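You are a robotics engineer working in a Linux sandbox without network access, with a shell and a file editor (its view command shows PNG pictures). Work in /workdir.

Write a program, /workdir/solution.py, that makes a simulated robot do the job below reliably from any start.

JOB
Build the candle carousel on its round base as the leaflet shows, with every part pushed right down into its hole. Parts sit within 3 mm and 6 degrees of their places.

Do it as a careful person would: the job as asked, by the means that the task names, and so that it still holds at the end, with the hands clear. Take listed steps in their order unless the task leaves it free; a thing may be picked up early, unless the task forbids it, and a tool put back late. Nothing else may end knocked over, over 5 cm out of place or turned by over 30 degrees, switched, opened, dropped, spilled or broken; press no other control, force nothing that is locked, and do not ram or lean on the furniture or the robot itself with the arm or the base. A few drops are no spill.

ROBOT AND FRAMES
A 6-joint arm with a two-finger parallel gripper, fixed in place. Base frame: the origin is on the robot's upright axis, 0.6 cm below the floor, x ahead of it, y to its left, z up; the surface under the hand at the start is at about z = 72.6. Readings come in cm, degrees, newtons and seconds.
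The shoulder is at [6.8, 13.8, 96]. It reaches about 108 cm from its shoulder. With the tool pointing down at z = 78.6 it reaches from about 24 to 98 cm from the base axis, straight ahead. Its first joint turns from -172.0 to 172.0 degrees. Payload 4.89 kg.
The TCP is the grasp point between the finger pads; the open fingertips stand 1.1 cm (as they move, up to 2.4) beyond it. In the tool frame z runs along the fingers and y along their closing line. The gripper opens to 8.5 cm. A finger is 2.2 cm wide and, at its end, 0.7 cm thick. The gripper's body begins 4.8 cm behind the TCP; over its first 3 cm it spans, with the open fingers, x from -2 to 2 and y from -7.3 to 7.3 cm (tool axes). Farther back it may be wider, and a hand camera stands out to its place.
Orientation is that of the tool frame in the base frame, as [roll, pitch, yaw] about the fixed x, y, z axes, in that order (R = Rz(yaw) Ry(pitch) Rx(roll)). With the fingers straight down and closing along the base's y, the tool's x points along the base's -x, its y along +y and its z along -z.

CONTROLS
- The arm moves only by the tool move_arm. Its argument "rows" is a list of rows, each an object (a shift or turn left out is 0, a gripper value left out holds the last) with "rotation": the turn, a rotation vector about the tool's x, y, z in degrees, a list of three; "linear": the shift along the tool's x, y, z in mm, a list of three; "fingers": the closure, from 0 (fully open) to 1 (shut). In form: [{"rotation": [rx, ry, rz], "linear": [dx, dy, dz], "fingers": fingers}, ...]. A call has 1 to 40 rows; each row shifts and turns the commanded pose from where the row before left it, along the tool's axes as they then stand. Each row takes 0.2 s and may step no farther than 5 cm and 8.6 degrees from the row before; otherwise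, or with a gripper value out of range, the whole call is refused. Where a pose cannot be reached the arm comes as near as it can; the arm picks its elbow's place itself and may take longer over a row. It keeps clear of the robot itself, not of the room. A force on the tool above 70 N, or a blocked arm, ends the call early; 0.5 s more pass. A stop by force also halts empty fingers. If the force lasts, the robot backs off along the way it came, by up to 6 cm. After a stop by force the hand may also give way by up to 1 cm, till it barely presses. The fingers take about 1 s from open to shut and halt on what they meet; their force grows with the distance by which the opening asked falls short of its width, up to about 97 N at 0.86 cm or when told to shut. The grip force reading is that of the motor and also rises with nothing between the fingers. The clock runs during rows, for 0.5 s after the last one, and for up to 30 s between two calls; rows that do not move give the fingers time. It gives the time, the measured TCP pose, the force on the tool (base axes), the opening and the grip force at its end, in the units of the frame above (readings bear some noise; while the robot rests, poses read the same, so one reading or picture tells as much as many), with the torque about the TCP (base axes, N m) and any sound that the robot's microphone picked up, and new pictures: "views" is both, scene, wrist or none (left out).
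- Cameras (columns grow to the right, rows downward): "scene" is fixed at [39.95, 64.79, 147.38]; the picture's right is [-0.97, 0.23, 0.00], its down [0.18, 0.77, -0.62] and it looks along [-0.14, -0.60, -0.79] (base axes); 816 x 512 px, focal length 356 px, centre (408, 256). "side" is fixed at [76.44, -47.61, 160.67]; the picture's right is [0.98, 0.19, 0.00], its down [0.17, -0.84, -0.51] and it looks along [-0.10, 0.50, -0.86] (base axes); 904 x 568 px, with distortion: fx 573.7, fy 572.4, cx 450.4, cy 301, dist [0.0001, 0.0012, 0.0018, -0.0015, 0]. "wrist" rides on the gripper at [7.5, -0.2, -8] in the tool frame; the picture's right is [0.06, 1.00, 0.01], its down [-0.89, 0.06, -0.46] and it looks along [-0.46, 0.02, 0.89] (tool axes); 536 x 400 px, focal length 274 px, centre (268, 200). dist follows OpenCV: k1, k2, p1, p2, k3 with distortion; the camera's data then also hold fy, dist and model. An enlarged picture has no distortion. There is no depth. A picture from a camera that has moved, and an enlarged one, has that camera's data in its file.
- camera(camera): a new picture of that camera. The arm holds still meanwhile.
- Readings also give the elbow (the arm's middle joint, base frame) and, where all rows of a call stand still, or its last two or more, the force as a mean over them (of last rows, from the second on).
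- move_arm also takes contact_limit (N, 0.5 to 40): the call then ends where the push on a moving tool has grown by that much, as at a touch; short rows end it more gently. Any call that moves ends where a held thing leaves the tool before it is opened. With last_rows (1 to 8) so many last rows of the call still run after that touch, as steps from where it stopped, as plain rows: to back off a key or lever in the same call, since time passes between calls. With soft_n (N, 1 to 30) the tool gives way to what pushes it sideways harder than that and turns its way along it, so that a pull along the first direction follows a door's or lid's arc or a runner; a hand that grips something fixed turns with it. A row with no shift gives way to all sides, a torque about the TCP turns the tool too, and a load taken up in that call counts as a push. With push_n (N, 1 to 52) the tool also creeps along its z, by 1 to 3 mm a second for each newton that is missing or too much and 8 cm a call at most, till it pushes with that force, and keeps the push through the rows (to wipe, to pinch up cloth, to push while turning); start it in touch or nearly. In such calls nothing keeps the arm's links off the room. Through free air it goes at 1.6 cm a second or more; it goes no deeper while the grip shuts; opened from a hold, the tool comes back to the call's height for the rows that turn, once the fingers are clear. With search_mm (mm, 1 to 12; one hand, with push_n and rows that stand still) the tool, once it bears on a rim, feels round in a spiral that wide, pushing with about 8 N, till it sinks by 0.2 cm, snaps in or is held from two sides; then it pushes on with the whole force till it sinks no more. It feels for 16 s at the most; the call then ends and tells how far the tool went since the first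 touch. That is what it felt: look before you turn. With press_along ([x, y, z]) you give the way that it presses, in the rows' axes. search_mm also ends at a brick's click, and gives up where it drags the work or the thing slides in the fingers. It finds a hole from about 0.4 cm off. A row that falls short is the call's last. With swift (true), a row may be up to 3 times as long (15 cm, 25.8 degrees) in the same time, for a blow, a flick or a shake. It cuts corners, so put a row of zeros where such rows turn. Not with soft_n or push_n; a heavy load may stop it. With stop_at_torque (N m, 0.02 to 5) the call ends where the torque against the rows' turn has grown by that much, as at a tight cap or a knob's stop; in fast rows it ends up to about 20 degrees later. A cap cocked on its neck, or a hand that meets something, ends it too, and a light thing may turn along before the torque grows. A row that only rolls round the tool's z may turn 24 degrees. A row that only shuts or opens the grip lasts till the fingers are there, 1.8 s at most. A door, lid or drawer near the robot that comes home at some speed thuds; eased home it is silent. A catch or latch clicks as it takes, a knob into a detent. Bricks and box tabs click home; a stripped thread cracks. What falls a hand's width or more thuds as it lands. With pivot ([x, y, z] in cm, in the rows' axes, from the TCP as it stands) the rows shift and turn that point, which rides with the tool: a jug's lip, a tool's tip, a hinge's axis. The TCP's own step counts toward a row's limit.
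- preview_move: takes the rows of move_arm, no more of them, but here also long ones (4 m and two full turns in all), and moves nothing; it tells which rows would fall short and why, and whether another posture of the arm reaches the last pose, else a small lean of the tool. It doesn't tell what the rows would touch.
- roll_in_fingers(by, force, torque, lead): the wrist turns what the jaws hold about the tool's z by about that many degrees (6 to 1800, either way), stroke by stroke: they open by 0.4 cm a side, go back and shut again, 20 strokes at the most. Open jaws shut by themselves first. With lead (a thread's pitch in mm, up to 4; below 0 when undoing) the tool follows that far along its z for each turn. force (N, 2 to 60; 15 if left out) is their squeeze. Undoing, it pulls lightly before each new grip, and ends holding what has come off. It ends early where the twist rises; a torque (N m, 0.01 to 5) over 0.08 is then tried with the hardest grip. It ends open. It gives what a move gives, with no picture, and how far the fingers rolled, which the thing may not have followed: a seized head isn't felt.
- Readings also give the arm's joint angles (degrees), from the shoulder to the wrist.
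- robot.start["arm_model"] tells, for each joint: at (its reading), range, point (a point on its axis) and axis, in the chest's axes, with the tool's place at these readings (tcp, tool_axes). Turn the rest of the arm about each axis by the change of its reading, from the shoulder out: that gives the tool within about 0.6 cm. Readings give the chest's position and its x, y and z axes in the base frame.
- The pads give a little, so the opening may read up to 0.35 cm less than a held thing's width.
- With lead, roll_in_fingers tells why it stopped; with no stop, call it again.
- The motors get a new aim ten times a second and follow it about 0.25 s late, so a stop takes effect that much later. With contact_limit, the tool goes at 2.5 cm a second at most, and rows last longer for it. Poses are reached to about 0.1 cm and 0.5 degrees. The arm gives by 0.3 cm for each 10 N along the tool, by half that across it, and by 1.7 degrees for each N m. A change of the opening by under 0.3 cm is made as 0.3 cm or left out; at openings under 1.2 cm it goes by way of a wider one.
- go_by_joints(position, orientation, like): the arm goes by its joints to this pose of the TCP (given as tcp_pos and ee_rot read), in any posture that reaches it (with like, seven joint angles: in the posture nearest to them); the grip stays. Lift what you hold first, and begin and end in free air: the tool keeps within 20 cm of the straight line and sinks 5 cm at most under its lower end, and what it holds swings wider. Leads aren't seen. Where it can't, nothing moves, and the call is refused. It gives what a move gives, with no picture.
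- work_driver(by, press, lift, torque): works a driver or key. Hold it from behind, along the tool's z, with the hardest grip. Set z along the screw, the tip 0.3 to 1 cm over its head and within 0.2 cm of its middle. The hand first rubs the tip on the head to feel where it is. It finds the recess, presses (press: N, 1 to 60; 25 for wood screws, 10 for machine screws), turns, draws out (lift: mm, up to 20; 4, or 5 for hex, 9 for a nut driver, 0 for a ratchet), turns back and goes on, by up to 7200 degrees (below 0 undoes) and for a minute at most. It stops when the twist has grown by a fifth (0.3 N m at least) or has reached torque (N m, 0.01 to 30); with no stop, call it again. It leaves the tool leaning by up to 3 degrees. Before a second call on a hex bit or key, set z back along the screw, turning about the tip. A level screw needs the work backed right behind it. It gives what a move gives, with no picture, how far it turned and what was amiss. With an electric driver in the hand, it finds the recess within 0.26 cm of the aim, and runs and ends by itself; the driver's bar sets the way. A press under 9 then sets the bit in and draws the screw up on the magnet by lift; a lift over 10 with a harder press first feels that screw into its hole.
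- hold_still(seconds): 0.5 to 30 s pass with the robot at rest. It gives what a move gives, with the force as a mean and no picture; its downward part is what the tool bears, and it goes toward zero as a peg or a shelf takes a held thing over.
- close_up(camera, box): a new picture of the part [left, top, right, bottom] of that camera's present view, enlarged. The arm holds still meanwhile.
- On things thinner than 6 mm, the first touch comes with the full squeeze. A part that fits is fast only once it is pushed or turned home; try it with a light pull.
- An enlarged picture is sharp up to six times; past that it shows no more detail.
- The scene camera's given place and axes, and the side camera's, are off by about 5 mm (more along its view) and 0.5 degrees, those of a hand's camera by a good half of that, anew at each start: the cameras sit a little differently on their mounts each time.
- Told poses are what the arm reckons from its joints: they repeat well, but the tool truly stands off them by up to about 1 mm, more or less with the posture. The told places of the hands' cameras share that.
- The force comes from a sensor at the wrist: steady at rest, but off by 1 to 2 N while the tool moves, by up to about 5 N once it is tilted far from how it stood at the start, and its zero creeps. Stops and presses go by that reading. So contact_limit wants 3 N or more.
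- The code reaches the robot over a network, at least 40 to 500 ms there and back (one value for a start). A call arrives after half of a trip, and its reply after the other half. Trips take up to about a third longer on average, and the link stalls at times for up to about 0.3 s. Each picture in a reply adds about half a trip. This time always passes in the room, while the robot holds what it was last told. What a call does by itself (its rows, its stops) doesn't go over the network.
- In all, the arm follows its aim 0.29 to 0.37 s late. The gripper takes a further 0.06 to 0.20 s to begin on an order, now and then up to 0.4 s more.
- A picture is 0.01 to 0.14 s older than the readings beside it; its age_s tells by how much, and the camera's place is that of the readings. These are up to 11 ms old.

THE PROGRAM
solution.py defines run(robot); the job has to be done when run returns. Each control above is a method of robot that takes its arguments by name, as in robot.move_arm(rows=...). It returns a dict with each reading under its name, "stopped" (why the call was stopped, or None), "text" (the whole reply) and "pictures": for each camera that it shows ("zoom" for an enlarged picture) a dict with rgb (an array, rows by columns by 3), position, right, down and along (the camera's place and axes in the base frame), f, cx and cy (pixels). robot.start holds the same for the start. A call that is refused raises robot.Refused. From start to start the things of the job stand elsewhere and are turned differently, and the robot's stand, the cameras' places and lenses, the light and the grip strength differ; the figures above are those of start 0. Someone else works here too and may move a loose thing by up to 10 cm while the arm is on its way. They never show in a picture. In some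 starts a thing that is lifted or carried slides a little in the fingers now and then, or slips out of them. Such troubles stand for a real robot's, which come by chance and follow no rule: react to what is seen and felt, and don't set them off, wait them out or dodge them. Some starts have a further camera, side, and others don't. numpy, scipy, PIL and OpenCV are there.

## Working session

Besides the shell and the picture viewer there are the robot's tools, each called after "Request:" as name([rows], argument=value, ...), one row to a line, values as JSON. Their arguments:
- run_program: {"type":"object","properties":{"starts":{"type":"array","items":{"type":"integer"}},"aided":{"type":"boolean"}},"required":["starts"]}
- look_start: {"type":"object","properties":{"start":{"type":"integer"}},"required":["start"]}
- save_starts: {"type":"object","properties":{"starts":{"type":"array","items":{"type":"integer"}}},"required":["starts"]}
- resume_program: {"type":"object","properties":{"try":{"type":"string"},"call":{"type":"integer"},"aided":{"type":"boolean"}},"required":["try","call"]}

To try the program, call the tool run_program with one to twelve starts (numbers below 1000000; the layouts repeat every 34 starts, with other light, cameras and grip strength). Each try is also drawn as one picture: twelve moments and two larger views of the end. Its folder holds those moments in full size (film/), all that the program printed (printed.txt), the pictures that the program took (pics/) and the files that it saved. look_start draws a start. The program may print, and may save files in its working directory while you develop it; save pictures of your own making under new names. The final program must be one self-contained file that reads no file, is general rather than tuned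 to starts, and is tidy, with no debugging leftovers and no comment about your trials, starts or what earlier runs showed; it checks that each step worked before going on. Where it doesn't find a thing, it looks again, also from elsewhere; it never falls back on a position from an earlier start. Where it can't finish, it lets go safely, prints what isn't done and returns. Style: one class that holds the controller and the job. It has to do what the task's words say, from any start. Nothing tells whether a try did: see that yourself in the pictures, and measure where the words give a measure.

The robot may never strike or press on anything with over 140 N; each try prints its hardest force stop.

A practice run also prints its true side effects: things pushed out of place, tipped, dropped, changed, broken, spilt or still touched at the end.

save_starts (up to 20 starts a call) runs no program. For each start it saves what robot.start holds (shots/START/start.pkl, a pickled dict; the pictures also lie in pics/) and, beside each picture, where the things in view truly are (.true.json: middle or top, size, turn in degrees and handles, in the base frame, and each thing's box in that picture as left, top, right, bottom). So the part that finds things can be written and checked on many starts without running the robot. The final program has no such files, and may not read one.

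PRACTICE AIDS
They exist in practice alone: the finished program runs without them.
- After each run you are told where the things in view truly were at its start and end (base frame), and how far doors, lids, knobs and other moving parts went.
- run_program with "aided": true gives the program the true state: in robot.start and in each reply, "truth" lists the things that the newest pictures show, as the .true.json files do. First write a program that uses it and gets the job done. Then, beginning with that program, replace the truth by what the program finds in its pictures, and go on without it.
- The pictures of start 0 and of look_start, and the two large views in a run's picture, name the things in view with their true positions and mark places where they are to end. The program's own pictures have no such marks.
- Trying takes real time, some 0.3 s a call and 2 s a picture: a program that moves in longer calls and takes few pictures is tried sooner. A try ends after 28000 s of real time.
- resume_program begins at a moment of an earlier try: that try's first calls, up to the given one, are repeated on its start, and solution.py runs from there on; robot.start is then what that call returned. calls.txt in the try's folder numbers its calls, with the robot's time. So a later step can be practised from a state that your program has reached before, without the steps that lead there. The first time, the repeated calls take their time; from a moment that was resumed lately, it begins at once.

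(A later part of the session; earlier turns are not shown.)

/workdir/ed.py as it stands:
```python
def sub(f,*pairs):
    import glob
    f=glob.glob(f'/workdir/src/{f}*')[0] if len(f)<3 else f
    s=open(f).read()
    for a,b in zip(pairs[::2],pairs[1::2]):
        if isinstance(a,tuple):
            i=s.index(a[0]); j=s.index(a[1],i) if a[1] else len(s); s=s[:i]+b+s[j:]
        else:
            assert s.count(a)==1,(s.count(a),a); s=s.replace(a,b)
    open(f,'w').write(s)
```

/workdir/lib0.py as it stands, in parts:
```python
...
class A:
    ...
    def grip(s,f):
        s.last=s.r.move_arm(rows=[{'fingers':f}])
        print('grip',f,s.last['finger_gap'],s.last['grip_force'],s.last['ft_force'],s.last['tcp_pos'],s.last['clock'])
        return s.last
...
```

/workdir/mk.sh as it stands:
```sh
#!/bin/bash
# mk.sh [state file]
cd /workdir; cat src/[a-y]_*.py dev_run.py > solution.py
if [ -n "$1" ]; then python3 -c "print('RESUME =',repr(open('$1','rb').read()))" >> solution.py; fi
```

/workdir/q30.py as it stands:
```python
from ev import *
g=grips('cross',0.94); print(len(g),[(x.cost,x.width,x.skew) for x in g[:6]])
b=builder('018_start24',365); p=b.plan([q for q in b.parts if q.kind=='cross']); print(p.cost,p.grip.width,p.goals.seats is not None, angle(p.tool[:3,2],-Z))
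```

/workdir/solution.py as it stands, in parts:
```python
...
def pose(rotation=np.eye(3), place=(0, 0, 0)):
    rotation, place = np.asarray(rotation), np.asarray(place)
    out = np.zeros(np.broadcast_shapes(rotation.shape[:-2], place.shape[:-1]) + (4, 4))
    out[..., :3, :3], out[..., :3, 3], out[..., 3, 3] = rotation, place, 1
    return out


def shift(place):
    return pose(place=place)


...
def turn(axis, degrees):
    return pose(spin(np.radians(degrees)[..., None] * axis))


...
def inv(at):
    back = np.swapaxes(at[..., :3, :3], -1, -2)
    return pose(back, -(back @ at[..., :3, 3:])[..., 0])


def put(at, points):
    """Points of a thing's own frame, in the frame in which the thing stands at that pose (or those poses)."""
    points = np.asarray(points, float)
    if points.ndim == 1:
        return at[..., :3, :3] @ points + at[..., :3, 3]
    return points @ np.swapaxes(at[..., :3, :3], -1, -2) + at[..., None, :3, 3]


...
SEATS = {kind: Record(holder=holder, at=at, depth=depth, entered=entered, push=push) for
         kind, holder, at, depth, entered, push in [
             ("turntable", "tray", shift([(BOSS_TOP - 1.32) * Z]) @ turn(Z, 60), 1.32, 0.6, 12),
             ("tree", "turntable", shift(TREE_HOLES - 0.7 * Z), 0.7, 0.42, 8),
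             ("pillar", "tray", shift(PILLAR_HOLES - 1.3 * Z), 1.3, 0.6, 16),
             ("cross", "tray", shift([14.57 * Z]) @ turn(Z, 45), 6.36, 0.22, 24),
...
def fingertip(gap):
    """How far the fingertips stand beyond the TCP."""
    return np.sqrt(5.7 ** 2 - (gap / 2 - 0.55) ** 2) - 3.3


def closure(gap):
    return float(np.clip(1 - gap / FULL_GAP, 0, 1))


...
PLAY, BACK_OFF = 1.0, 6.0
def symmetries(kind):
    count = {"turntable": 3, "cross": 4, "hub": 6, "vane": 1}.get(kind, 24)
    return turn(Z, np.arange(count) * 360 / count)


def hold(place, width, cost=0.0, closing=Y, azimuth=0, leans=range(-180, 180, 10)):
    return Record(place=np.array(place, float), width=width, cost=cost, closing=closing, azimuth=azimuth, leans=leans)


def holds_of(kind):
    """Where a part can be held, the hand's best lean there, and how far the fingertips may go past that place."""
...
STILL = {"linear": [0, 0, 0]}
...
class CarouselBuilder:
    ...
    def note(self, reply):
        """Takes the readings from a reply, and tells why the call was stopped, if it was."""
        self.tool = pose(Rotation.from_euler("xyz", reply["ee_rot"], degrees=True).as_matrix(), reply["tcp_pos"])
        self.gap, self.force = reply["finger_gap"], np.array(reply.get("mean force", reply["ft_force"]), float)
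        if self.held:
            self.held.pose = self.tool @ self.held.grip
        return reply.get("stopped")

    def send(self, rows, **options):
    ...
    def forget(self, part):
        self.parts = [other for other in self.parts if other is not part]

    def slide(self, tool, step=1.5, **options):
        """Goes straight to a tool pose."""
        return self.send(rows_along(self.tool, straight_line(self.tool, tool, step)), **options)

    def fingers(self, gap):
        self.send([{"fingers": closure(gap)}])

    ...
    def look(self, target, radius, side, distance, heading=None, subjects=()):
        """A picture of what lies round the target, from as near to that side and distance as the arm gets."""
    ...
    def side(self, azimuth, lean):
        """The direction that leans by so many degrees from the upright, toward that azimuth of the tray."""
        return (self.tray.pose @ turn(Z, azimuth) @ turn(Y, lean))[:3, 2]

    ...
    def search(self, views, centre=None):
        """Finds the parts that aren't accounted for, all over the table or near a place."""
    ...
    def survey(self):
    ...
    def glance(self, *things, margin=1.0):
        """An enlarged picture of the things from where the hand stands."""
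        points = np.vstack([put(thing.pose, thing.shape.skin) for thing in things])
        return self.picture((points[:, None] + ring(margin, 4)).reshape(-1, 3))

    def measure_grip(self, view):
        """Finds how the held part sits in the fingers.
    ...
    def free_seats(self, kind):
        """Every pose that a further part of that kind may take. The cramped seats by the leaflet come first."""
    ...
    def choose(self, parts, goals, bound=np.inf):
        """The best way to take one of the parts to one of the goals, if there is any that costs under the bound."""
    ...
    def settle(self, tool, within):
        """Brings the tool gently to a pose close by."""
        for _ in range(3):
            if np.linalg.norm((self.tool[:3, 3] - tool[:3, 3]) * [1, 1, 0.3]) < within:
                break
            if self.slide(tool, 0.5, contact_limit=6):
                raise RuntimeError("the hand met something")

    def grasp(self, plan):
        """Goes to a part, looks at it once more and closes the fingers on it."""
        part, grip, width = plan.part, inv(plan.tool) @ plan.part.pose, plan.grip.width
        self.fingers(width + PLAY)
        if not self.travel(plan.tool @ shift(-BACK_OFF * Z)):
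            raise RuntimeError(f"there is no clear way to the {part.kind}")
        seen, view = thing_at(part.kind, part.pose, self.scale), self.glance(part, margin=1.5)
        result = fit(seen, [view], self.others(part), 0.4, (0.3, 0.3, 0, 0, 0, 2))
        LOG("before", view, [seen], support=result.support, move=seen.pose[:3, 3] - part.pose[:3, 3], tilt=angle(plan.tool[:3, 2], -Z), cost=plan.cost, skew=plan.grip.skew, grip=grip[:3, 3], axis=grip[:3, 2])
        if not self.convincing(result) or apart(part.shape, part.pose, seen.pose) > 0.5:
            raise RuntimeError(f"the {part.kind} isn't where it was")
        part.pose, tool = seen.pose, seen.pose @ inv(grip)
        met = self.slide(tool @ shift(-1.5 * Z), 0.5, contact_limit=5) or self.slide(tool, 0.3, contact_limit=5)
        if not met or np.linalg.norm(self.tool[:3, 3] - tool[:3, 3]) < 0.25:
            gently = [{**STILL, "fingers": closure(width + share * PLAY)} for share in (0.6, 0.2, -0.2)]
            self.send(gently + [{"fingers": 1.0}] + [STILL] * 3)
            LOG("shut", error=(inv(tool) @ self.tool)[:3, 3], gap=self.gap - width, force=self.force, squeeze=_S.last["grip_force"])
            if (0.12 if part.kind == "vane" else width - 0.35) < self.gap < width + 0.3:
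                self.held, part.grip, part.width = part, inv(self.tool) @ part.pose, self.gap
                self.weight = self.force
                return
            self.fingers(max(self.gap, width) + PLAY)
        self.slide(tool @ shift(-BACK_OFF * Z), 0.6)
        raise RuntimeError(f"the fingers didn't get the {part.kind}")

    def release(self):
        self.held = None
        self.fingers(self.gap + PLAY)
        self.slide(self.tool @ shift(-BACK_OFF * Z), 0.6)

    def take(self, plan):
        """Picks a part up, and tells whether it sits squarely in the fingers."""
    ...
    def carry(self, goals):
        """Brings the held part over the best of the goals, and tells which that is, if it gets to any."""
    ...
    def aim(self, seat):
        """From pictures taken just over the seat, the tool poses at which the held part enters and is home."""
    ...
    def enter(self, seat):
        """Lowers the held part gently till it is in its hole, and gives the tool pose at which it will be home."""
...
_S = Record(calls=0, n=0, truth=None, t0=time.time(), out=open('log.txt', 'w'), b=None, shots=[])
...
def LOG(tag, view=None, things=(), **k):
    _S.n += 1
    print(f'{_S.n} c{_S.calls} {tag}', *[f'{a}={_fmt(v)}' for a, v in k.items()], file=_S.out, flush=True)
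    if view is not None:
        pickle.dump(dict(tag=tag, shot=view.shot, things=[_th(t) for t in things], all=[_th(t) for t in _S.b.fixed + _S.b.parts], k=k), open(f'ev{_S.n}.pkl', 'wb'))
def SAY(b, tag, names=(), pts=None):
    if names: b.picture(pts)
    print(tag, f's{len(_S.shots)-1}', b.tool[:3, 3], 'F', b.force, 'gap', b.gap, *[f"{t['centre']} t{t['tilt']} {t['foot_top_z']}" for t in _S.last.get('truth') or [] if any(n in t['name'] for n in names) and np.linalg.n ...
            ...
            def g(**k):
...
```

Request:
resume_program(try="020_start24", call=387, aided=true)

```text
start 24: the program ran to its end; ended at 620 s after 11 calls; force stops 0; side effects: carousel turntable is still touched; picture: runs/021_start24/film.png
truly, at the start (base frame, cm): carousel turntable middle [74.3, 35.7, 82.6], turned -18.0 degrees; small turned tree middle [38.9, 23.7, 75.7], turned 79.0 degrees; small turned tree middle [43.7, 24.9, 76.6], turned 29.0 degrees; small turned tree middle [28.6, 31.2, 75.7], turned -74.0 degrees; turned pillar middle [78.5, 27.0, 80.6], turned -105.0 degrees; turned pillar middle [81.8, 32.0, 80.6], turned 67.0 degrees; turned pillar middle [82.9, 24.2, 80.6], turned 7.0 degrees; turned pillar middle [86.1, 29.2, 80.6], turned 29.0 degrees; carousel cross middle [71.1, 13.7, 73.3], turned 28.0 degrees; thin candle middle [34.6, 32.3, 76.6], turned -102.0 degrees; thin candle middle [37.4, 36.7, 76.6], turned 87.0 degrees; thin candle middle [47.3, 47.5, 76.6], turned -101.0 degrees; thin candle middle [48.3, 53.6, 76.6], turned -66.0 degrees; vane hub middle [49.6, 14.2, 74.4], turned 166.0 degrees; wooden vane middle [16.3, 40.0, 74.0], turned -4.0 degrees; wooden vane middle [28.1, 41.9, 74.9], turned 147.0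 degrees
truly, at the end (base frame, cm): carousel turntable middle [55.3, 36.3, 83.1], turned -32.0 degrees; small turned tree middle [58.3, 36.2, 77.9], turned -3.0 degrees; small turned tree middle [53.8, 39.0, 77.9], turned 57.0 degrees; small turned tree middle [53.7, 33.7, 77.9], turned 61.0 degrees; turned pillar middle [61.4, 37.6, 80.6], turned -166.0 degrees; turned pillar middle [59.8, 50.1, 74.1], turned -167.0 degrees; turned pillar middle [56.5, 30.0, 80.6], turned -60.0 degrees; turned pillar middle [49.0, 34.9, 80.6], turned -1.0 degrees; carousel cross middle [49.6, 56.5, 74.2], turned -163.0 degrees; thin candle middle [34.6, 32.3, 76.6], turned -102.0 degrees; thin candle middle [37.4, 36.7, 76.6], turned 87.0 degrees; thin candle middle [51.8, 53.0, 73.5], turned -37.0 degrees; thin candle middle [41.8, 67.7, 72.7], turned -174.0 degrees; vane hub middle [49.6, 14.2, 74.4], turned 166.0 degrees; wooden vane middle [16.3, 40.0, 74.0], turned -4.0 degrees; wooden vane middle [28.1, 41.9, 75.0], turned 147.0 degrees
still s0 [55.37 36.34 94.87] F [-0.1  -0.03 17.25] gap 0.0
yaw s1 [55.31 36.34 94.87] F [-0.25 -0.46 19.99] gap 0.0
x s2 [55.36 36.33 94.87] F [-0.93 -0.22 20.07] gap 0.0
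y s3 [55.37 36.33 94.87] F [-0.85 -0.56 19.21] gap 0.0
yaw s4 [55.36 36.34 94.87] F [-0.91 -0.57 19.97] gap 0.0
```

View /workdir/runs/021_start24/film.png

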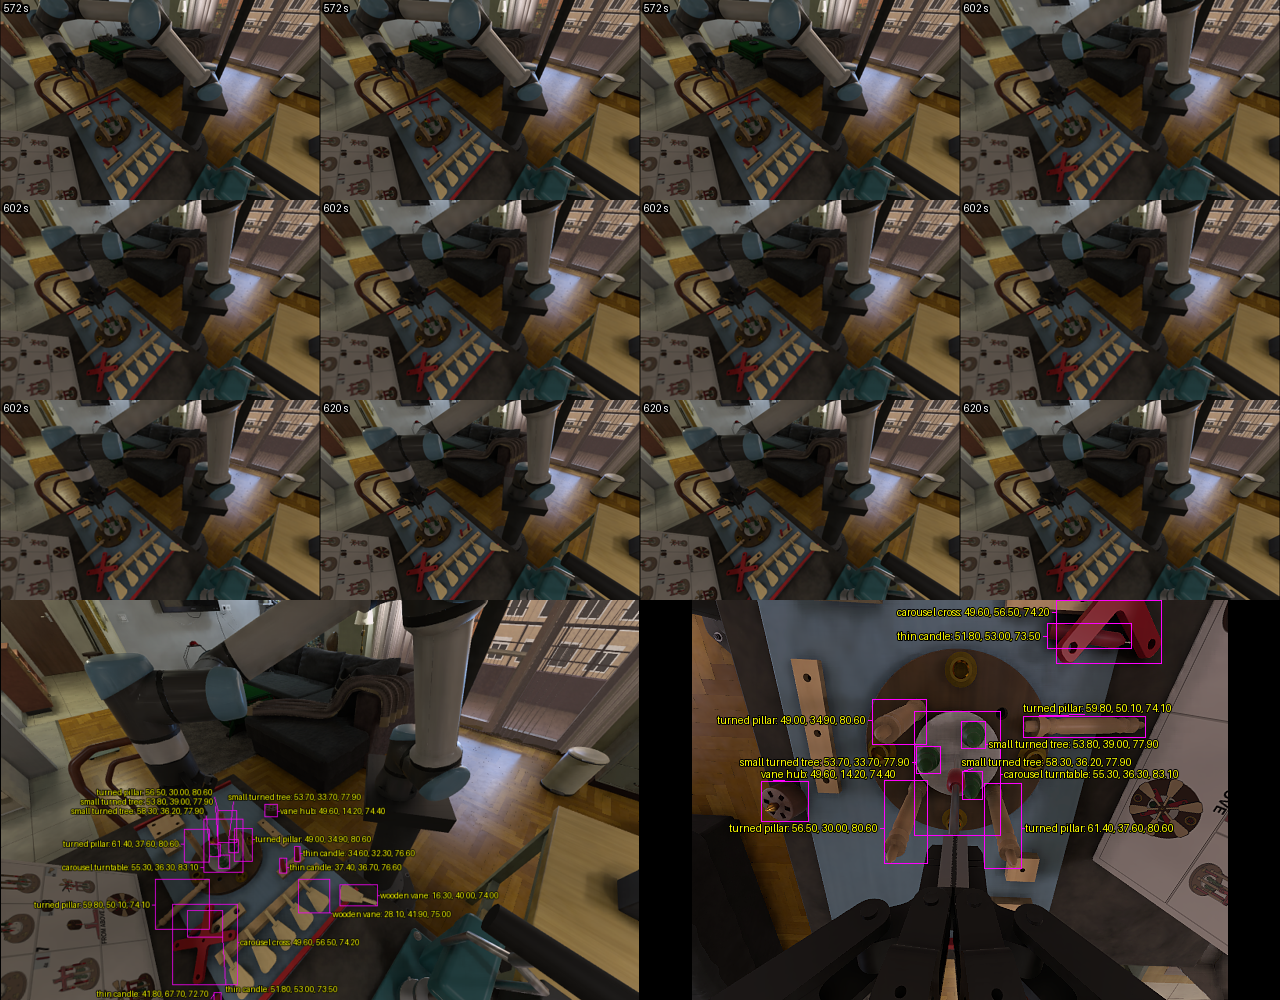

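```bash
cd /workdir && paste <(sed -n '364,388p' runs/020_start24/calls.txt) <(sed -n '364,388p' runs/021_start24/calls.txt); head -3 runs/021_start24/calls.txt
```

```text
364 571.9 s move_arm	364 571.9 s move_arm
365 572.0 s close_up	365 572.0 s close_up
366 572.2 s camera	366 572.2 s camera
367 574.6 s move_arm	367 574.6 s move_arm
368 574.8 s preview_move	368 574.8 s preview_move
369 580.1 s move_arm	369 580.1 s move_arm
370 580.1 s close_up	370 580.1 s close_up
371 582.8 s move_arm	371 582.8 s move_arm
372 584.5 s move_arm	372 584.5 s move_arm
373 587.2 s move_arm	373 587.2 s move_arm
374 589.5 s move_arm	374 589.5 s move_arm
375 589.6 s close_up	375 589.6 s close_up
376 590.5 s preview_move	376 590.5 s preview_move
377 595.6 s move_arm	377 594.7 s move_arm
378 595.8 s close_up	378 594.9 s close_up
379 598.4 s move_arm	379 597.5 s move_arm
380 598.5 s close_up	380 597.6 s close_up
381 599.4 s close_up	381 598.5 s close_up
382 601.4 s move_arm	382 600.5 s move_arm
383 602.3 s move_arm	383 601.4 s move_arm
384 603.4 s move_arm	384 602.5 s move_arm
385 605.1 s move_arm	385 603.8 s move_arm
386 607.8 s move_arm	386 605.6 s move_arm
387 610.3 s move_arm	387 607.4 s move_arm
388 612.0 s move_arm	388 607.5 s camera
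1 0.1 s camera
2 1.2 s move_arm
3 2.9 s move_arm
```

```bash
cd /workdir && ./mk.sh runs/018_start24/state365.pkl; cat >> solution.py <<'E'
def EXP(b):
    plan = b.plan([p for p in b.parts if p.kind == 'cross']); b.take(plan); t0 = b.tool
    for i in range(6):
        for _ in range(2):
            b.slide(shift([-6, -3, 4]) @ t0 @ turn(Z, 25), 3.0); b.slide(t0, 3.0)
        b.measure_grip(b.glance(b.held)); print(i, b.gap, b.held.grip[:3, 3], b.held.grip[:3, 2])
    goals = b.free_seats('cross'); index = b.carry(goals); home = b.enter(goals.seats[index])
    for rise in (2, 0):
        print(b.slide(shift(rise * Z) @ home, 0.4, contact_limit=32), b.force)
    down = (-b.tool[2, :3]).tolist()
    b.send([STILL] * 5, push_n=20, press_along=down); SAY(b, 'still', ['cross'])
    for name, axis, deg in (('yaw', Z, 1.5), ('x', X, 1.5), ('y', Y, 1.5), ('yaw', Z, 3)):
        b.send([{"rotation": (axis * deg * s).tolist()} for s in (1, 0, -1, -1, 0, 1)] + [STILL] * 2, push_n=20, press_along=down); SAY(b, name, ['cross'])
    print(home[:3, 3])
E
```

```text
(no output)
```

Request:
resume_program(try="018_start24", call=365, aided=true)

```text
start 24: the program ran to its end; ended at 621 s after 27 calls; force stops 0; side effects: none; picture: runs/022_start24/film.png
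truly, at the start (base frame, cm): carousel turntable middle [74.3, 35.7, 82.6], turned -18.0 degrees; small turned tree middle [38.9, 23.7, 75.7], turned 79.0 degrees; small turned tree middle [43.7, 24.9, 76.6], turned 29.0 degrees; small turned tree middle [28.6, 31.2, 75.7], turned -74.0 degrees; turned pillar middle [78.5, 27.0, 80.6], turned -105.0 degrees; turned pillar middle [81.8, 32.0, 80.6], turned 67.0 degrees; turned pillar middle [82.9, 24.2, 80.6], turned 7.0 degrees; turned pillar middle [86.1, 29.2, 80.6], turned 29.0 degrees; carousel cross middle [71.1, 13.7, 73.3], turned 28.0 degrees; thin candle middle [34.6, 32.3, 76.6], turned -102.0 degrees; thin candle middle [37.4, 36.7, 76.6], turned 87.0 degrees; thin candle middle [47.3, 47.5, 76.6], turned -101.0 degrees; thin candle middle [48.3, 53.6, 76.6], turned -66.0 degrees; vane hub middle [49.6, 14.2, 74.4], turned 166.0 degrees; wooden vane middle [16.3, 40.0, 74.0], turned -4.0 degrees; wooden vane middle [28.1, 41.9, 74.9], turned 147.0 degrees
truly, at the end (base frame, cm): carousel turntable middle [55.3, 36.3, 83.1], turned -32.0 degrees; small turned tree middle [58.3, 36.2, 77.9], turned -3.0 degrees; small turned tree middle [53.8, 39.0, 77.9], turned 57.0 degrees; small turned tree middle [53.7, 33.7, 77.9], turned 61.0 degrees; turned pillar middle [61.4, 37.6, 80.6], turned -166.0 degrees; turned pillar middle [53.9, 42.5, 80.6], turned 64.0 degrees; turned pillar middle [56.5, 30.0, 80.6], turned -60.0 degrees; turned pillar middle [49.0, 34.9, 80.6], turned -1.0 degrees; carousel cross middle [69.3, 9.0, 74.1], turned 27.0 degrees; thin candle middle [34.6, 32.3, 76.6], turned -102.0 degrees; thin candle middle [37.4, 36.7, 76.6], turned 87.0 degrees; thin candle middle [47.3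, 47.5, 76.6], turned -101.0 degrees; thin candle middle [48.3, 53.6, 76.6], turned -66.0 degrees; vane hub middle [49.6, 14.2, 74.4], turned 166.0 degrees; wooden vane middle [16.3, 40.0, 74.0], turned -4.0 degrees; wooden vane middle [28.1, 41.9, 75.0], turned 147.0 degrees
0 5.04 [ 0.01 -0.03  2.33] [ 0.01  0.   -1.  ]
1 5.04 [-0.01 -0.02  2.31] [ 0.01 -0.   -1.  ]
2 5.04 [ 0.02 -0.03  2.33] [ 0.01 -0.   -1.  ]
(shift([-6, -3, 4]) @ t0 @ turn(Z, 25), 3.0); b.slide(t0, 3.0)
    ~~~~~~~^^^^^^^^^^^^^^^^^^^^^^^^^^^^^^^^^^^^^^^^^^^^
  File "solution.py", line 1083, in slide
    return self.send(rows_along(self.tool, straight_line(self.tool, tool, step)), **options)
           ~~~~~~~~~^^^^^^^^^^^^^^^^^^^^^^^^^^^^^^^^^^^^^^^^^^^^^^^^^^^^^^^^^^^^^^^^^^^^^^^^
  File "solution.py", line 1065, in send
    self.check_hold()
    ~~~~~~~~~~~~~~~^^
  File "solution.py", line 1076, in check_hold
    raise RuntimeError(f"the {part.kind} slipped out of the fingers")
RuntimeError: the cross slipped out of the fingers
```

```bash
cd /workdir && ./mk.sh; cat >> solution.py <<'E'
def EXP(b):
    global grips
    b.survey(); allg = grips('cross', b.scale)
    for mode in ('V', 'arm', 'V', 'arm'):
        part, = [p for p in b.parts if p.kind == 'cross']
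        grips = lambda k, s: [g for g in allg if (g.skew > 0) == (mode == 'arm')]
        plan = b.choose([part], Record(poses=part.pose @ symmetries('cross'), costs=np.zeros(1), rise=0, seats=None))
        spot = part.pose[:3, 3].copy(); out = []
        try:
            b.take(plan); t0 = b.tool; sq = _S.last['grip_force']; c0 = _S.last['clock']
            for i in range(8):
                for _ in range(2):
                    b.slide(shift([0, 0, 6]) @ t0 @ turn(Z, 20), 3.0); b.slide(t0, 3.0)
                b.measure_grip(b.glance(b.held)); out.append(round(float(b.held.grip[2, 3]), 2))
            b.slide(shift(-3 * Z) @ b.tool, 0.3, contact_limit=3); b.release(); print(mode, sq, 'held', round(_S.last['clock'] - c0), out[::2])
        except RuntimeError as e:
            print(mode, sq, e, round(_S.last['clock'] - c0), out); b.held = None; b.fingers(6); b.slide(shift(6 * Z) @ b.tool)
        views = [b.look(spot, 13, b.side(a, 28), 30) for a in (90, 180, 270, 0)]
        b.forget(part); b.search(views, spot)
E
```

```text
(no output)
```

Request:
run_program(starts=[24,26,13], aided=true)

```text
start 24: the program ran to its end; ended at 131 s after 86 calls; force stops 0; side effects: carousel cross is still touched; picture: runs/023_start24/film.png
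truly, at the start (base frame, cm): carousel turntable middle [74.3, 35.7, 82.6], turned -18.0 degrees; small turned tree middle [38.9, 23.7, 75.7], turned 79.0 degrees; small turned tree middle [43.7, 24.9, 76.6], turned 29.0 degrees; small turned tree middle [28.6, 31.2, 75.7], turned -74.0 degrees; turned pillar middle [78.5, 27.0, 80.6], turned -105.0 degrees; turned pillar middle [81.8, 32.0, 80.6], turned 67.0 degrees; turned pillar middle [82.9, 24.2, 80.6], turned 7.0 degrees; turned pillar middle [86.1, 29.2, 80.6], turned 29.0 degrees; carousel cross middle [71.1, 13.7, 73.3], turned 28.0 degrees; thin candle middle [34.6, 32.3, 76.6], turned -102.0 degrees; thin candle middle [37.4, 36.7, 76.6], turned 87.0 degrees; thin candle middle [47.3, 47.5, 76.6], turned -101.0 degrees; thin candle middle [48.3, 53.6, 76.6], turned -66.0 degrees; vane hub middle [49.6, 14.2, 74.4], turned 166.0 degrees; wooden vane middle [16.3, 40.0, 74.0], turned -4.0 degrees; wooden vane middle [28.1, 41.9, 74.9], turned 147.0 degrees
truly, at the end (base frame, cm): carousel turntable middle [74.3, 35.7, 82.6], turned -18.0 degrees; small turned tree middle [38.9, 23.7, 75.7], turned 79.0 degrees; small turned tree middle [43.8, 24.9, 76.6], turned 29.0 degrees; small turned tree middle [28.6, 31.2, 75.7], turned -74.0 degrees; turned pillar middle [78.6, 27.0, 80.6], turned -105.0 degrees; turned pillar middle [81.8, 32.0, 80.6], turned 67.0 degrees; turned pillar middle [82.9, 24.2, 80.6], turned 7.0 degrees; turned pillar middle [86.1, 29.2, 80.6], turned 29.0 degrees; carousel cross middle [71.0, 13.6, 76.3], turned 28.0 degrees; thin candle middle [34.6, 32.3, 76.6], turned -102.0 degrees; thin candle middle [37.4, 36.7, 76.6], turned 87.0 degrees; thin candle middle [47.3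, 47.5, 76.6], turned -101.0 degrees; thin candle middle [48.3, 53.6, 76.6], turned -66.0 degrees; vane hub middle [49.6, 14.2, 74.4], turned 166.0 degrees; wooden vane middle [16.3, 40.0, 74.0], turned -4.0 degrees; wooden vane middle [28.1, 41.9, 75.0], turned 147.0 degrees
Traceback (most recent call last):
  File "solution.py", line 1716, in run
    EXP(b) if EXP else b.build()
    ~~~^^^
  File "solution.py", line 1730, in EXP
    b.take(plan); t0 = b.tool; sq = _S.last['grip_force']; c0 = _S.last['clock']
                                    ~~~~~~~^^^^^^^^^^^^^^
KeyError: 'grip_force'

start 26: the program ran to its end; ended at 130 s after 86 calls; force stops 0; side effects: carousel cross is still touched; picture: runs/023_start26/film.png
truly, at the start (base frame, cm): carousel turntable middle [87.5, 8.1, 83.0], turned 79.0 degrees; small turned tree middle [48.3, 15.4, 75.9], turned 168.0 degrees; small turned tree middle [52.6, 28.3, 75.9], turned 16.0 degrees; small turned tree middle [52.2, 3.1, 75.1], turned -148.0 degrees; turned pillar middle [87.7, -1.9, 81.0], turned 56.0 degrees; turned pillar middle [92.9, 1.4, 81.0], turned 25.0 degrees; turned pillar middle [90.6, -6.4, 81.0], turned -15.0 degrees; turned pillar middle [95.7, -3.1, 81.0], turned 177.0 degrees; carousel cross middle [73.9, -10.6, 73.5], turned -35.0 degrees; thin candle middle [47.7, 24.1, 76.9], turned -125.0 degrees; thin candle middle [53.4, 24.9, 76.9], turned -44.0 degrees; thin candle middle [65.2, 34.9, 76.9], turned -135.0 degrees; thin candle middle [70.9, 36.0, 76.9], turned -85.0 degrees; vane hub middle [61.4, -0.2, 75.0], turned -140.0 degrees; wooden vane middle [38.7, 27.6, 73.2], turned -54.0 degrees; wooden vane middle [46.9, 33.8, 75.2], turned 122.0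 degrees
truly, at the end (base frame, cm): carousel turntable middle [87.5, 8.1, 83.0], turned 79.0 degrees; small turned tree middle [48.3, 15.4, 75.9], turned 168.0 degrees; small turned tree middle [52.6, 28.3, 75.9], turned 16.0 degrees; small turned tree middle [52.2, 3.1, 75.1], turned -148.0 degrees; turned pillar middle [87.7, -1.9, 81.0], turned 56.0 degrees; turned pillar middle [92.9, 1.4, 81.0], turned 25.0 degrees; turned pillar middle [90.6, -6.4, 81.0], turned -15.0 degrees; turned pillar middle [95.7, -3.1, 81.0], turned 177.0 degrees; carousel cross middle [73.9, -10.5, 76.4], turned -35.0 degrees; thin candle middle [47.7, 24.1, 76.9], turned -125.0 degrees; thin candle middle [53.4, 24.9, 76.9], turned -44.0 degrees; thin candle middle [65.2, 34.9, 76.9], turned -135.0 degrees; thin candle middle [70.9, 36.0, 76.9], turned -85.0 degrees; vane hub middle [61.4, -0.2, 75.0], turned -140.0 degrees; wooden vane middle [38.7, 27.6, 73.2], turned -54.0 degrees; wooden vane middle [46.9, 33.8, 75.2], turned 122.0 degrees
Traceback (most recent call last):
  File "solution.py", line 1716, in run
    EXP(b) if EXP else b.build()
    ~~~^^^
  File "solution.py", line 1730, in EXP
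    b.take(plan); t0 = b.tool; sq = _S.last['grip_force']; c0 = _S.last['clock']
                                    ~~~~~~~^^^^^^^^^^^^^^
KeyError: 'grip_force'

start 13: the program ran to its end; ended at 131 s after 86 calls; force stops 0; side effects: carousel cross is still touched; picture: runs/023_start13/film.png
truly, at the start (base frame, cm): carousel turntable middle [77.2, 44.0, 83.0], turned -37.0 degrees; small turned tree middle [36.0, 35.1, 75.3], turned -52.0 degrees; small turned tree middle [43.2, 31.4, 75.3], turned 121.0 degrees; small turned tree middle [42.6, 50.9, 76.2], turned -163.0 degrees; turned pillar middle [80.8, 35.1, 81.1], turned 13.0 degrees; turned pillar middle [84.3, 39.8, 81.1], turned 4.0 degrees; turned pillar middle [83.6, 29.5, 80.8], turned 139.0 degrees; turned pillar middle [88.5, 36.7, 81.1], turned -153.0 degrees; carousel cross middle [70.1, 22.0, 73.8], turned 169.0 degrees; thin candle middle [39.0, 42.0, 77.1], turned -137.0 degrees; thin candle middle [39.4, 49.4, 77.1], turned 67.0 degrees; thin candle middle [49.4, 59.4, 77.1], turned -90.0 degrees; thin candle middle [52.4, 63.5, 77.1], turned -150.0 degrees; vane hub middle [58.0, 29.0, 75.3], turned -150.0 degrees; wooden vane middle [17.7, 50.9, 73.1], turned 104.0 degrees; wooden vane middle [31.5, 53.2, 75.4], turned 143.0 degrees
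truly, at the end (base frame, cm): carousel turntable middle [77.2, 44.0, 83.0], turned -37.0 degrees; small turned tree middle [36.0, 35.1, 75.3], turned -52.0 degrees; small turned tree middle [43.2, 31.4, 75.3], turned 121.0 degrees; small turned tree middle [42.6, 50.9, 76.2], turned -163.0 degrees; turned pillar middle [80.8, 35.1, 81.1], turned 13.0 degrees; turned pillar middle [84.3, 39.8, 81.1], turned 4.0 degrees; turned pillar middle [83.6, 29.5, 80.8], turned 139.0 degrees; turned pillar middle [88.5, 36.7, 81.1], turned -153.0 degrees; carousel cross middle [70.0, 22.0, 76.7], turned 169.0 degrees; thin candle middle [39.0, 42.0, 77.1], turned -137.0 degrees; thin candle middle [39.4, 49.4, 77.1], turned 67.0 degrees; thin candle middle [49.4, 59.4, 77.1], turned -90.0 degrees; thin candle middle [52.4, 63.5, 77.1], turned -150.0 degrees; vane hub middle [58.0, 29.0, 75.3], turned -150.0 degrees; wooden vane middle [17.7, 50.9, 73.1], turned 104.0 degrees; wooden vane middle [31.5, 53.2, 75.4], turned 143.0 degrees
Traceback (most recent call last):
  File "solution.py", line 1716, in run
    EXP(b) if EXP else b.build()
    ~~~^^^
  File "solution.py", line 1730, in EXP
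    b.take(plan); t0 = b.tool; sq = _S.last['grip_force']; c0 = _S.last['clock']
                                    ~~~~~~~^^^^^^^^^^^^^^
KeyError: 'grip_force'
```

```bash
cd /workdir && sed -i "s/sq = _S.last\['grip_force'\]; c0 = _S.last\['clock'\]/sq = 0/; s/round(_S.last\['clock'\] - c0)/len(out)/g" solution.py && tail -9 solution.py | cut -c1-120 | head -3
```

```text
            for i in range(8):
                for _ in range(2):
                    b.slide(shift([0, 0, 6]) @ t0 @ turn(Z, 20), 3.0); b.slide(t0, 3.0)
```

Request:
run_program(starts=[24,26,13], aided=true)

```text
start 24: the program ran to its end; ended at 403 s after 268 calls; force stops 0; side effects: none; picture: runs/024_start24/film.png
truly, at the start (base frame, cm): carousel turntable middle [74.3, 35.7, 82.6], turned -18.0 degrees; small turned tree middle [38.9, 23.7, 75.7], turned 79.0 degrees; small turned tree middle [43.7, 24.9, 76.6], turned 29.0 degrees; small turned tree middle [28.6, 31.2, 75.7], turned -74.0 degrees; turned pillar middle [78.5, 27.0, 80.6], turned -105.0 degrees; turned pillar middle [81.8, 32.0, 80.6], turned 67.0 degrees; turned pillar middle [82.9, 24.2, 80.6], turned 7.0 degrees; turned pillar middle [86.1, 29.2, 80.6], turned 29.0 degrees; carousel cross middle [71.1, 13.7, 73.3], turned 28.0 degrees; thin candle middle [34.6, 32.3, 76.6], turned -102.0 degrees; thin candle middle [37.4, 36.7, 76.6], turned 87.0 degrees; thin candle middle [47.3, 47.5, 76.6], turned -101.0 degrees; thin candle middle [48.3, 53.6, 76.6], turned -66.0 degrees; vane hub middle [49.6, 14.2, 74.4], turned 166.0 degrees; wooden vane middle [16.3, 40.0, 74.0], turned -4.0 degrees; wooden vane middle [28.1, 41.9, 74.9], turned 147.0 degrees
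truly, at the end (base frame, cm): carousel turntable middle [74.3, 35.7, 82.6], turned -18.0 degrees; small turned tree middle [38.9, 23.7, 75.7], turned 79.0 degrees; small turned tree middle [43.7, 24.9, 76.6], turned 29.0 degrees; small turned tree middle [28.6, 31.2, 75.7], turned -74.0 degrees; turned pillar middle [78.5, 27.0, 80.6], turned -105.0 degrees; turned pillar middle [81.8, 32.0, 80.6], turned 67.0 degrees; turned pillar middle [82.9, 24.2, 80.6], turned 7.0 degrees; turned pillar middle [86.1, 29.2, 80.6], turned 29.0 degrees; carousel cross middle [60.8, 15.9, 73.3], turned -14.0 degrees; thin candle middle [34.6, 32.3, 76.6], turned -102.0 degrees; thin candle middle [37.4, 36.7, 76.6], turned 87.0 degrees; thin candle middle [47.3, 47.5, 76.6], turned -101.0 degrees; thin candle middle [48.3, 53.6, 76.6], turned -66.0 degrees; vane hub middle [49.6, 14.2, 74.4], turned 166.0 degrees; wooden vane middle [16.3, 40.0, 74.0], turned -4.0 degrees; wooden vane middle [28.1, 41.9, 75.0], turned 147.0 degrees
V 0 the cross slipped out of the fingers 0 []
arm 0 held 8 [2.66, 2.67, 2.84, 2.83]
V 0 the cross slipped out of the fingers 2 [2.39, 2.41]
arm 0 held 8 [2.65, 2.63, 2.64, 2.63]

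start 26: the program ran to its end; ended at 432 s after 285 calls; force stops 0; side effects: none; picture: runs/024_start26/film.png
truly, at the start (base frame, cm): carousel turntable middle [87.5, 8.1, 83.0], turned 79.0 degrees; small turned tree middle [48.3, 15.4, 75.9], turned 168.0 degrees; small turned tree middle [52.6, 28.3, 75.9], turned 16.0 degrees; small turned tree middle [52.2, 3.1, 75.1], turned -148.0 degrees; turned pillar middle [87.7, -1.9, 81.0], turned 56.0 degrees; turned pillar middle [92.9, 1.4, 81.0], turned 25.0 degrees; turned pillar middle [90.6, -6.4, 81.0], turned -15.0 degrees; turned pillar middle [95.7, -3.1, 81.0], turned 177.0 degrees; carousel cross middle [73.9, -10.6, 73.5], turned -35.0 degrees; thin candle middle [47.7, 24.1, 76.9], turned -125.0 degrees; thin candle middle [53.4, 24.9, 76.9], turned -44.0 degrees; thin candle middle [65.2, 34.9, 76.9], turned -135.0 degrees; thin candle middle [70.9, 36.0, 76.9], turned -85.0 degrees; vane hub middle [61.4, -0.2, 75.0], turned -140.0 degrees; wooden vane middle [38.7, 27.6, 73.2], turned -54.0 degrees; wooden vane middle [46.9, 33.8, 75.2], turned 122.0 degrees
truly, at the end (base frame, cm): carousel turntable middle [87.5, 8.1, 83.0], turned 79.0 degrees; small turned tree middle [48.3, 15.4, 75.9], turned 168.0 degrees; small turned tree middle [52.6, 28.3, 75.9], turned 16.0 degrees; small turned tree middle [52.2, 3.1, 75.1], turned -148.0 degrees; turned pillar middle [87.8, -1.9, 81.0], turned 56.0 degrees; turned pillar middle [92.9, 1.4, 81.0], turned 25.0 degrees; turned pillar middle [90.6, -6.4, 81.0], turned -15.0 degrees; turned pillar middle [95.7, -3.1, 81.0], turned 177.0 degrees; carousel cross middle [74.0, -15.9, 74.5], turned -38.0 degrees; thin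 candle middle [47.7, 24.1, 76.9], turned -125.0 degrees; thin candle middle [53.4, 24.9, 76.9], turned -44.0 degrees; thin candle middle [65.2, 34.9, 76.9], turned -135.0 degrees; thin candle middle [70.9, 36.0, 76.9], turned -85.0 degrees; vane hub middle [61.4, -0.2, 75.0], turned -140.0 degrees; wooden vane middle [38.7, 27.6, 73.2], turned -54.0 degrees; wooden vane middle [46.9, 33.8, 75.2], turned 122.0 degrees
V 0 the cross slipped out of the fingers 2 [2.47, 2.84]
arm 0 held 8 [2.66, 2.77, 2.77, 2.76]
V 0 the cross slipped out of the fingers 4 [2.42, 2.41, 2.44, 2.42]
arm 0 held 8 [2.55, 2.55, 2.55, 2.55]

start 13: the program ran to its end; ended at 509 s after 333 calls; force stops 0; side effects: none; picture: runs/024_start13/film.png
truly, at the start (base frame, cm): carousel turntable middle [77.2, 44.0, 83.0], turned -37.0 degrees; small turned tree middle [36.0, 35.1, 75.3], turned -52.0 degrees; small turned tree middle [43.2, 31.4, 75.3], turned 121.0 degrees; small turned tree middle [42.6, 50.9, 76.2], turned -163.0 degrees; turned pillar middle [80.8, 35.1, 81.1], turned 13.0 degrees; turned pillar middle [84.3, 39.8, 81.1], turned 4.0 degrees; turned pillar middle [83.6, 29.5, 80.8], turned 139.0 degrees; turned pillar middle [88.5, 36.7, 81.1], turned -153.0 degrees; carousel cross middle [70.1, 22.0, 73.8], turned 169.0 degrees; thin candle middle [39.0, 42.0, 77.1], turned -137.0 degrees; thin candle middle [39.4, 49.4, 77.1], turned 67.0 degrees; thin candle middle [49.4, 59.4, 77.1], turned -90.0 degrees; thin candle middle [52.4, 63.5, 77.1], turned -150.0 degrees; vane hub middle [58.0, 29.0, 75.3], turned -150.0 degrees; wooden vane middle [17.7, 50.9, 73.1], turned 104.0 degrees; wooden vane middle [31.5, 53.2, 75.4], turned 143.0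 degrees
truly, at the end (base frame, cm): carousel turntable middle [77.2, 44.0, 83.0], turned -37.0 degrees; small turned tree middle [36.0, 35.1, 75.3], turned -52.0 degrees; small turned tree middle [43.2, 31.4, 75.3], turned 121.0 degrees; small turned tree middle [42.6, 50.9, 76.2], turned -163.0 degrees; turned pillar middle [80.8, 35.1, 81.1], turned 13.0 degrees; turned pillar middle [84.3, 39.8, 81.1], turned 4.0 degrees; turned pillar middle [83.6, 29.5, 80.8], turned 139.0 degrees; turned pillar middle [88.5, 36.7, 81.1], turned -153.0 degrees; carousel cross middle [70.1, 22.2, 73.8], turned 168.0 degrees; thin candle middle [39.0, 42.0, 77.1], turned -137.0 degrees; thin candle middle [39.4, 49.4, 77.1], turned 67.0 degrees; thin candle middle [49.4, 59.4, 77.1], turned -90.0 degrees; thin candle middle [52.4, 63.5, 77.1], turned -150.0 degrees; vane hub middle [58.0, 29.0, 75.3], turned -150.0 degrees; wooden vane middle [17.7, 50.9, 73.1], turned 104.0 degrees; wooden vane middle [31.5, 53.2, 75.4], turned 143.0 degrees
V 0 held 8 [2.42, 2.42, 2.41, 2.39]
arm 0 held 8 [2.62, 2.64, 2.91, 2.9]
V 0 held 8 [2.43, 2.42, 2.44, 2.44]
arm 0 held 8 [2.66, 2.89, 3.07, 3.05]
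```

```bash
cd /workdir && ./mk.sh runs/018_start24/state365.pkl; sed -i 's/\[{"fingers": 1.0}\] + \[STILL\] \* 3/[STILL] * 3/' solution.py; cat >> solution.py <<'E'
def EXP(b):
    plan = b.plan([p for p in b.parts if p.kind == 'cross']); b.take(plan); t0 = b.tool; out = []
    for i in range(12):
        for _ in range(2):
            b.slide(shift([0, 0, 6]) @ t0 @ turn(Z, 20), 3.0); b.slide(t0, 3.0)
        sq = _S.last['grip_force']; b.measure_grip(b.glance(b.held)); out.append(round(float(b.held.grip[2, 3]), 2))
        if i % 4 == 3: print(sq, b.gap, out[-4:])
    goals = b.free_seats('cross'); index = b.carry(goals); entry, home = b.aim(goals.seats[index])
    for dx in (-0.16, -0.08, 0, 0.08, 0.16):
        row = []
        for dy in (-0.16, -0.08, 0, 0.08, 0.16):
            b.settle(shift([dx, dy, 0.4]) @ entry, 0.04); b.send([STILL] * 2); at = (b.tool - entry)[:2, 3]
            b.slide(shift([dx, dy, -1.0]) @ entry, 0.1, contact_limit=3); row.append('(%.2f %.2f) %.2f' % (*at, entry[2, 3] - b.tool[2, 3]))
            b.slide(shift([dx, dy, 0.6]) @ entry, 0.3)
        print(*row)
    SAY(b, 'end', ['cross', 'turntable'])
E
```

```text
(no output)
```

Request:
resume_program(try="018_start24", call=365, aided=true)

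```text
start 24: the program ran to its end; ended at 865 s after 205 calls; force stops 0; side effects: carousel cross is still touched; picture: runs/025_start24/film.png
truly, at the start (base frame, cm): carousel turntable middle [74.3, 35.7, 82.6], turned -18.0 degrees; small turned tree middle [38.9, 23.7, 75.7], turned 79.0 degrees; small turned tree middle [43.7, 24.9, 76.6], turned 29.0 degrees; small turned tree middle [28.6, 31.2, 75.7], turned -74.0 degrees; turned pillar middle [78.5, 27.0, 80.6], turned -105.0 degrees; turned pillar middle [81.8, 32.0, 80.6], turned 67.0 degrees; turned pillar middle [82.9, 24.2, 80.6], turned 7.0 degrees; turned pillar middle [86.1, 29.2, 80.6], turned 29.0 degrees; carousel cross middle [71.1, 13.7, 73.3], turned 28.0 degrees; thin candle middle [34.6, 32.3, 76.6], turned -102.0 degrees; thin candle middle [37.4, 36.7, 76.6], turned 87.0 degrees; thin candle middle [47.3, 47.5, 76.6], turned -101.0 degrees; thin candle middle [48.3, 53.6, 76.6], turned -66.0 degrees; vane hub middle [49.6, 14.2, 74.4], turned 166.0 degrees; wooden vane middle [16.3, 40.0, 74.0], turned -4.0 degrees; wooden vane middle [28.1, 41.9, 74.9], turned 147.0 degrees
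truly, at the end (base frame, cm): carousel turntable middle [55.3, 36.3, 84.0], turned -32.0 degrees; small turned tree middle [58.3, 36.2, 78.7], turned -3.0 degrees; small turned tree middle [53.9, 38.9, 78.7], turned 57.0 degrees; small turned tree middle [53.7, 33.7, 78.7], turned 61.0 degrees; turned pillar middle [61.4, 37.6, 80.6], turned -166.0 degrees; turned pillar middle [53.9, 42.5, 80.6], turned 64.0 degrees; turned pillar middle [56.5, 30.0, 80.6], turned -60.0 degrees; turned pillar middle [49.0, 34.9, 80.6], turned -1.0 degrees; carousel cross middle [55.4, 36.4, 93.5], turned 12.0 degrees; thin candle middle [34.6, 32.3, 76.6], turned -102.0 degrees; thin candle middle [37.4, 36.7, 76.6], turned 87.0 degrees; thin candle middle [47.3, 47.5, 76.6], turned -101.0 degrees; thin candle middle [48.3, 53.6, 76.6], turned -66.0 degrees; vane hub middle [49.6, 14.2, 74.4], turned 166.0 degrees; wooden vane middle [16.2, 40.0, 74.0], turned -4.0 degrees; wooden vane middle [28.1, 41.9, 75.0], turned 147.0 degrees
20.3 5.08 [2.25, 2.24, 2.26, 2.25]
20.0 5.08 [2.27, 2.25, 2.26, 2.25]
19.6 5.08 [2.25, 2.26, 2.26, 2.26]
(-0.13 -0.17) 0.30 (-0.14 -0.12) 0.30 (-0.15 -0.00) 0.29 (-0.18 0.05) 0.27 (-0.13 0.18) 0.27
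(-0.05 -0.11) 0.28 (-0.07 -0.04) 0.28 (-0.07 0.01) 0.29 (-0.07 0.10) 0.26 (-0.01 0.15) 0.27
(0.03 -0.15) 0.27 (-0.02 -0.03) 0.28 (-0.00 -0.01) 0.29 (0.01 0.10) 0.27 (-0.01 0.27) 0.26
(0.01 -0.11) 0.27 (0.13 -0.04) 0.27 (0.02 -0.04) 0.27 (0.09 0.05) 0.28 (0.14 0.20) 0.24
(0.12 -0.24) 0.26 (0.21 -0.03) 0.25 (0.19 -0.01) 0.27 (0.24 0.02) 0.23 (0.14 0.18) 0.24
end s16 [55.47 36.36 95.3 ] F [-0.8 -0.3 -1.6] gap 5.08 [55.3, 36.3, 84.0] t1 [74.5, 93.5] [55.5, 36.4, 93.5] t1 [92.9, 94.1]
```

```bash
cd /workdir && python3 - <<'E'
from ed import sub
sub('g','def holds_of(kind):','def holds_of(kind, scale):','holds_of(kind), [thing','holds_of(kind, scale), [thing',
'''"cross": ([hold(0.5 * Z, 5.35, azimuth=45, leans=[0]), *(hold((0, y, 0.5), 2.18, y, X) for y in (3, 5))],
                      0, (0.3, 0.15)),''',
'''"cross": ([hold(0.5 * Z, 3.15 + 2.13 / scale, azimuth=45, leans=[0]),
                       *(hold((0, y, 0.5), 2.18, y, X) for y in (3, 5))], 0, (0.3, 0.15)),''')
sub('m','''            if self.held and (self.gap < 0.1 or "left the tool" in str(stopped)):''',
'''            if self.held and (self.gap < self.held.pinch - 0.1 or "left the tool" in str(stopped)):''',
'''        """Gives the fingers time to shut, in case they have lost the part."""
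        self.note(self.robot.hold_still(seconds=1.0))
''','''        """Shuts the fingers, in case they have lost the part."""
        self.note(self.robot.move_arm(rows=[{"fingers": 1.0}] + [STILL] * 4))
        self.held.pinch = self.gap
''')
sub('n','''            gently = [{**STILL, "fingers": closure(width + share * PLAY)} for share in (0.6, 0.2, -0.2)]
            self.send(gently + [{"fingers": 1.0}] + [STILL] * 3)
''','''            gently = [{**STILL, "fingers": closure(width + share * PLAY)} for share in (0.6, 0.2, -0.25)]
            # The cross is held in its inner corners by the edges of the pads, where a hard squeeze would force it out.
            firmly = [STILL if part.kind == "cross" and not plan.grip.skew else {"fingers": 1.0}]
            self.send(gently + firmly + [STILL] * 3)
''',
'''                self.held, part.grip, part.width = part, inv(self.tool) @ part.pose, self.gap
                self.weight = self.force
''','''                self.held, self.weight = part, self.force
                part.grip, part.width, part.pinch = inv(self.tool) @ part.pose, self.gap, self.gap
''',
'''    def release(self):
        self.held = None
        self.fingers(self.gap + PLAY)
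''','''    def release(self, part):
        self.held = None
        self.fingers(part.width + PLAY)
''',
('''    def press(self, home, shares):''','''    def check_seat'''),'''    def thread(self, cross, home):
        """Runs the held cross down the shaft, sets the fingertips on top of it, and gives their pose when it is home."""
        self.held = None
        self.fingers(cross.width - 0.65)
        for rise in (2, 0):
            if self.tool[2, 3] > home[2, 3] + rise - 0.8:
                self.slide(shift(rise * Z) @ home, 0.4, contact_limit=32)
        LOG("push", off=self.tool[:3, 3] - home[:3, 3], force=self.force - self.weight, gap=self.gap, squeeze=_S.last["grip_force"])
        self.ease(cross)
        self.release(cross)
        self.fingers(1.4)
        home = pose(home[:3, :3], put(home @ cross.grip, (0.97 * self.scale + fingertip(1.4)) * Z))
        self.slide(home, 0.4, contact_limit=20)
        return home

    def press(self, part, home, shares):
        """Pushes the held part home, with growing shares of its usual push, and lets go of it."""
        if part.kind == "cross":
            home = self.thread(part, home)
        for share in shares:
            for _ in range(6):
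                height, push = self.tool[2, 3], min(SEATS[part.kind].push * share, 52)
                self.send([STILL] * 5, push_n=push, press_along=(-self.tool[2, :3]).tolist())
                LOG("push", off=self.tool[:3, 3] - home[:3, 3], force=self.force - self.weight)
                if self.tool[2, 3] > height - 0.05 or self.tool[2, 3] < home[2, 3] - 0.2:
                    break
            if self.tool[2, 3] < home[2, 3] + 0.12:
                break
        self.ease(part)
        self.release(part)

    def ease(self, part):
        """Takes the push off a part. The turntable tips when a tree is pushed, and is let come level again."""
        level = self.tool[2, 3] + 0.22 * (part.kind == "tree")
        for _ in range(3):
            give = np.clip((self.force - self.weight) * [0.015, 0.015, 0.04], -0.3, 2)
            self.slide(shift(give + (level - self.tool[2, 3]) * Z) @ self.tool, 0.2)
            LOG("ease", off=self.tool[2, 3] - level, force=self.force - self.weight)
            if self.tool[2, 3] > level - 0.06:
                break

''',
'''self.press(self.enter(goals.seats[index]), (1, 1.6, 2.4))''','''self.press(part, self.enter(goals.seats[index]), (1, 1.6, 2.4))''',
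'''self.press(home @ inv(part.grip), (1.6, 2.4, 3.2))''','''self.press(part, home @ inv(part.grip), (1.6, 2.4, 3.2))''',
'''contact_limit=3)
        self.release()''','''contact_limit=3)
        self.release(part)''',
'''contact_limit=4)
                self.release()''','''contact_limit=4)
                self.release(self.held)''')
E
grep -n "release(" src/*.py; ./mk.sh; python3 -c "import ast;ast.parse(open('solution.py').read())"; OMP_NUM_THREADS=1 python3 q30.py | tail -1
```

```text
src/n_job.py:147:    def release(self, part):
src/n_job.py:252:        self.release(cross)
src/n_job.py:272:        self.release(part)
src/n_job.py:327:        self.release(part)
src/n_job.py:457:                self.release(self.held)
1.1461451605575017 5.092277808136989 True 0.07017963980941765
```

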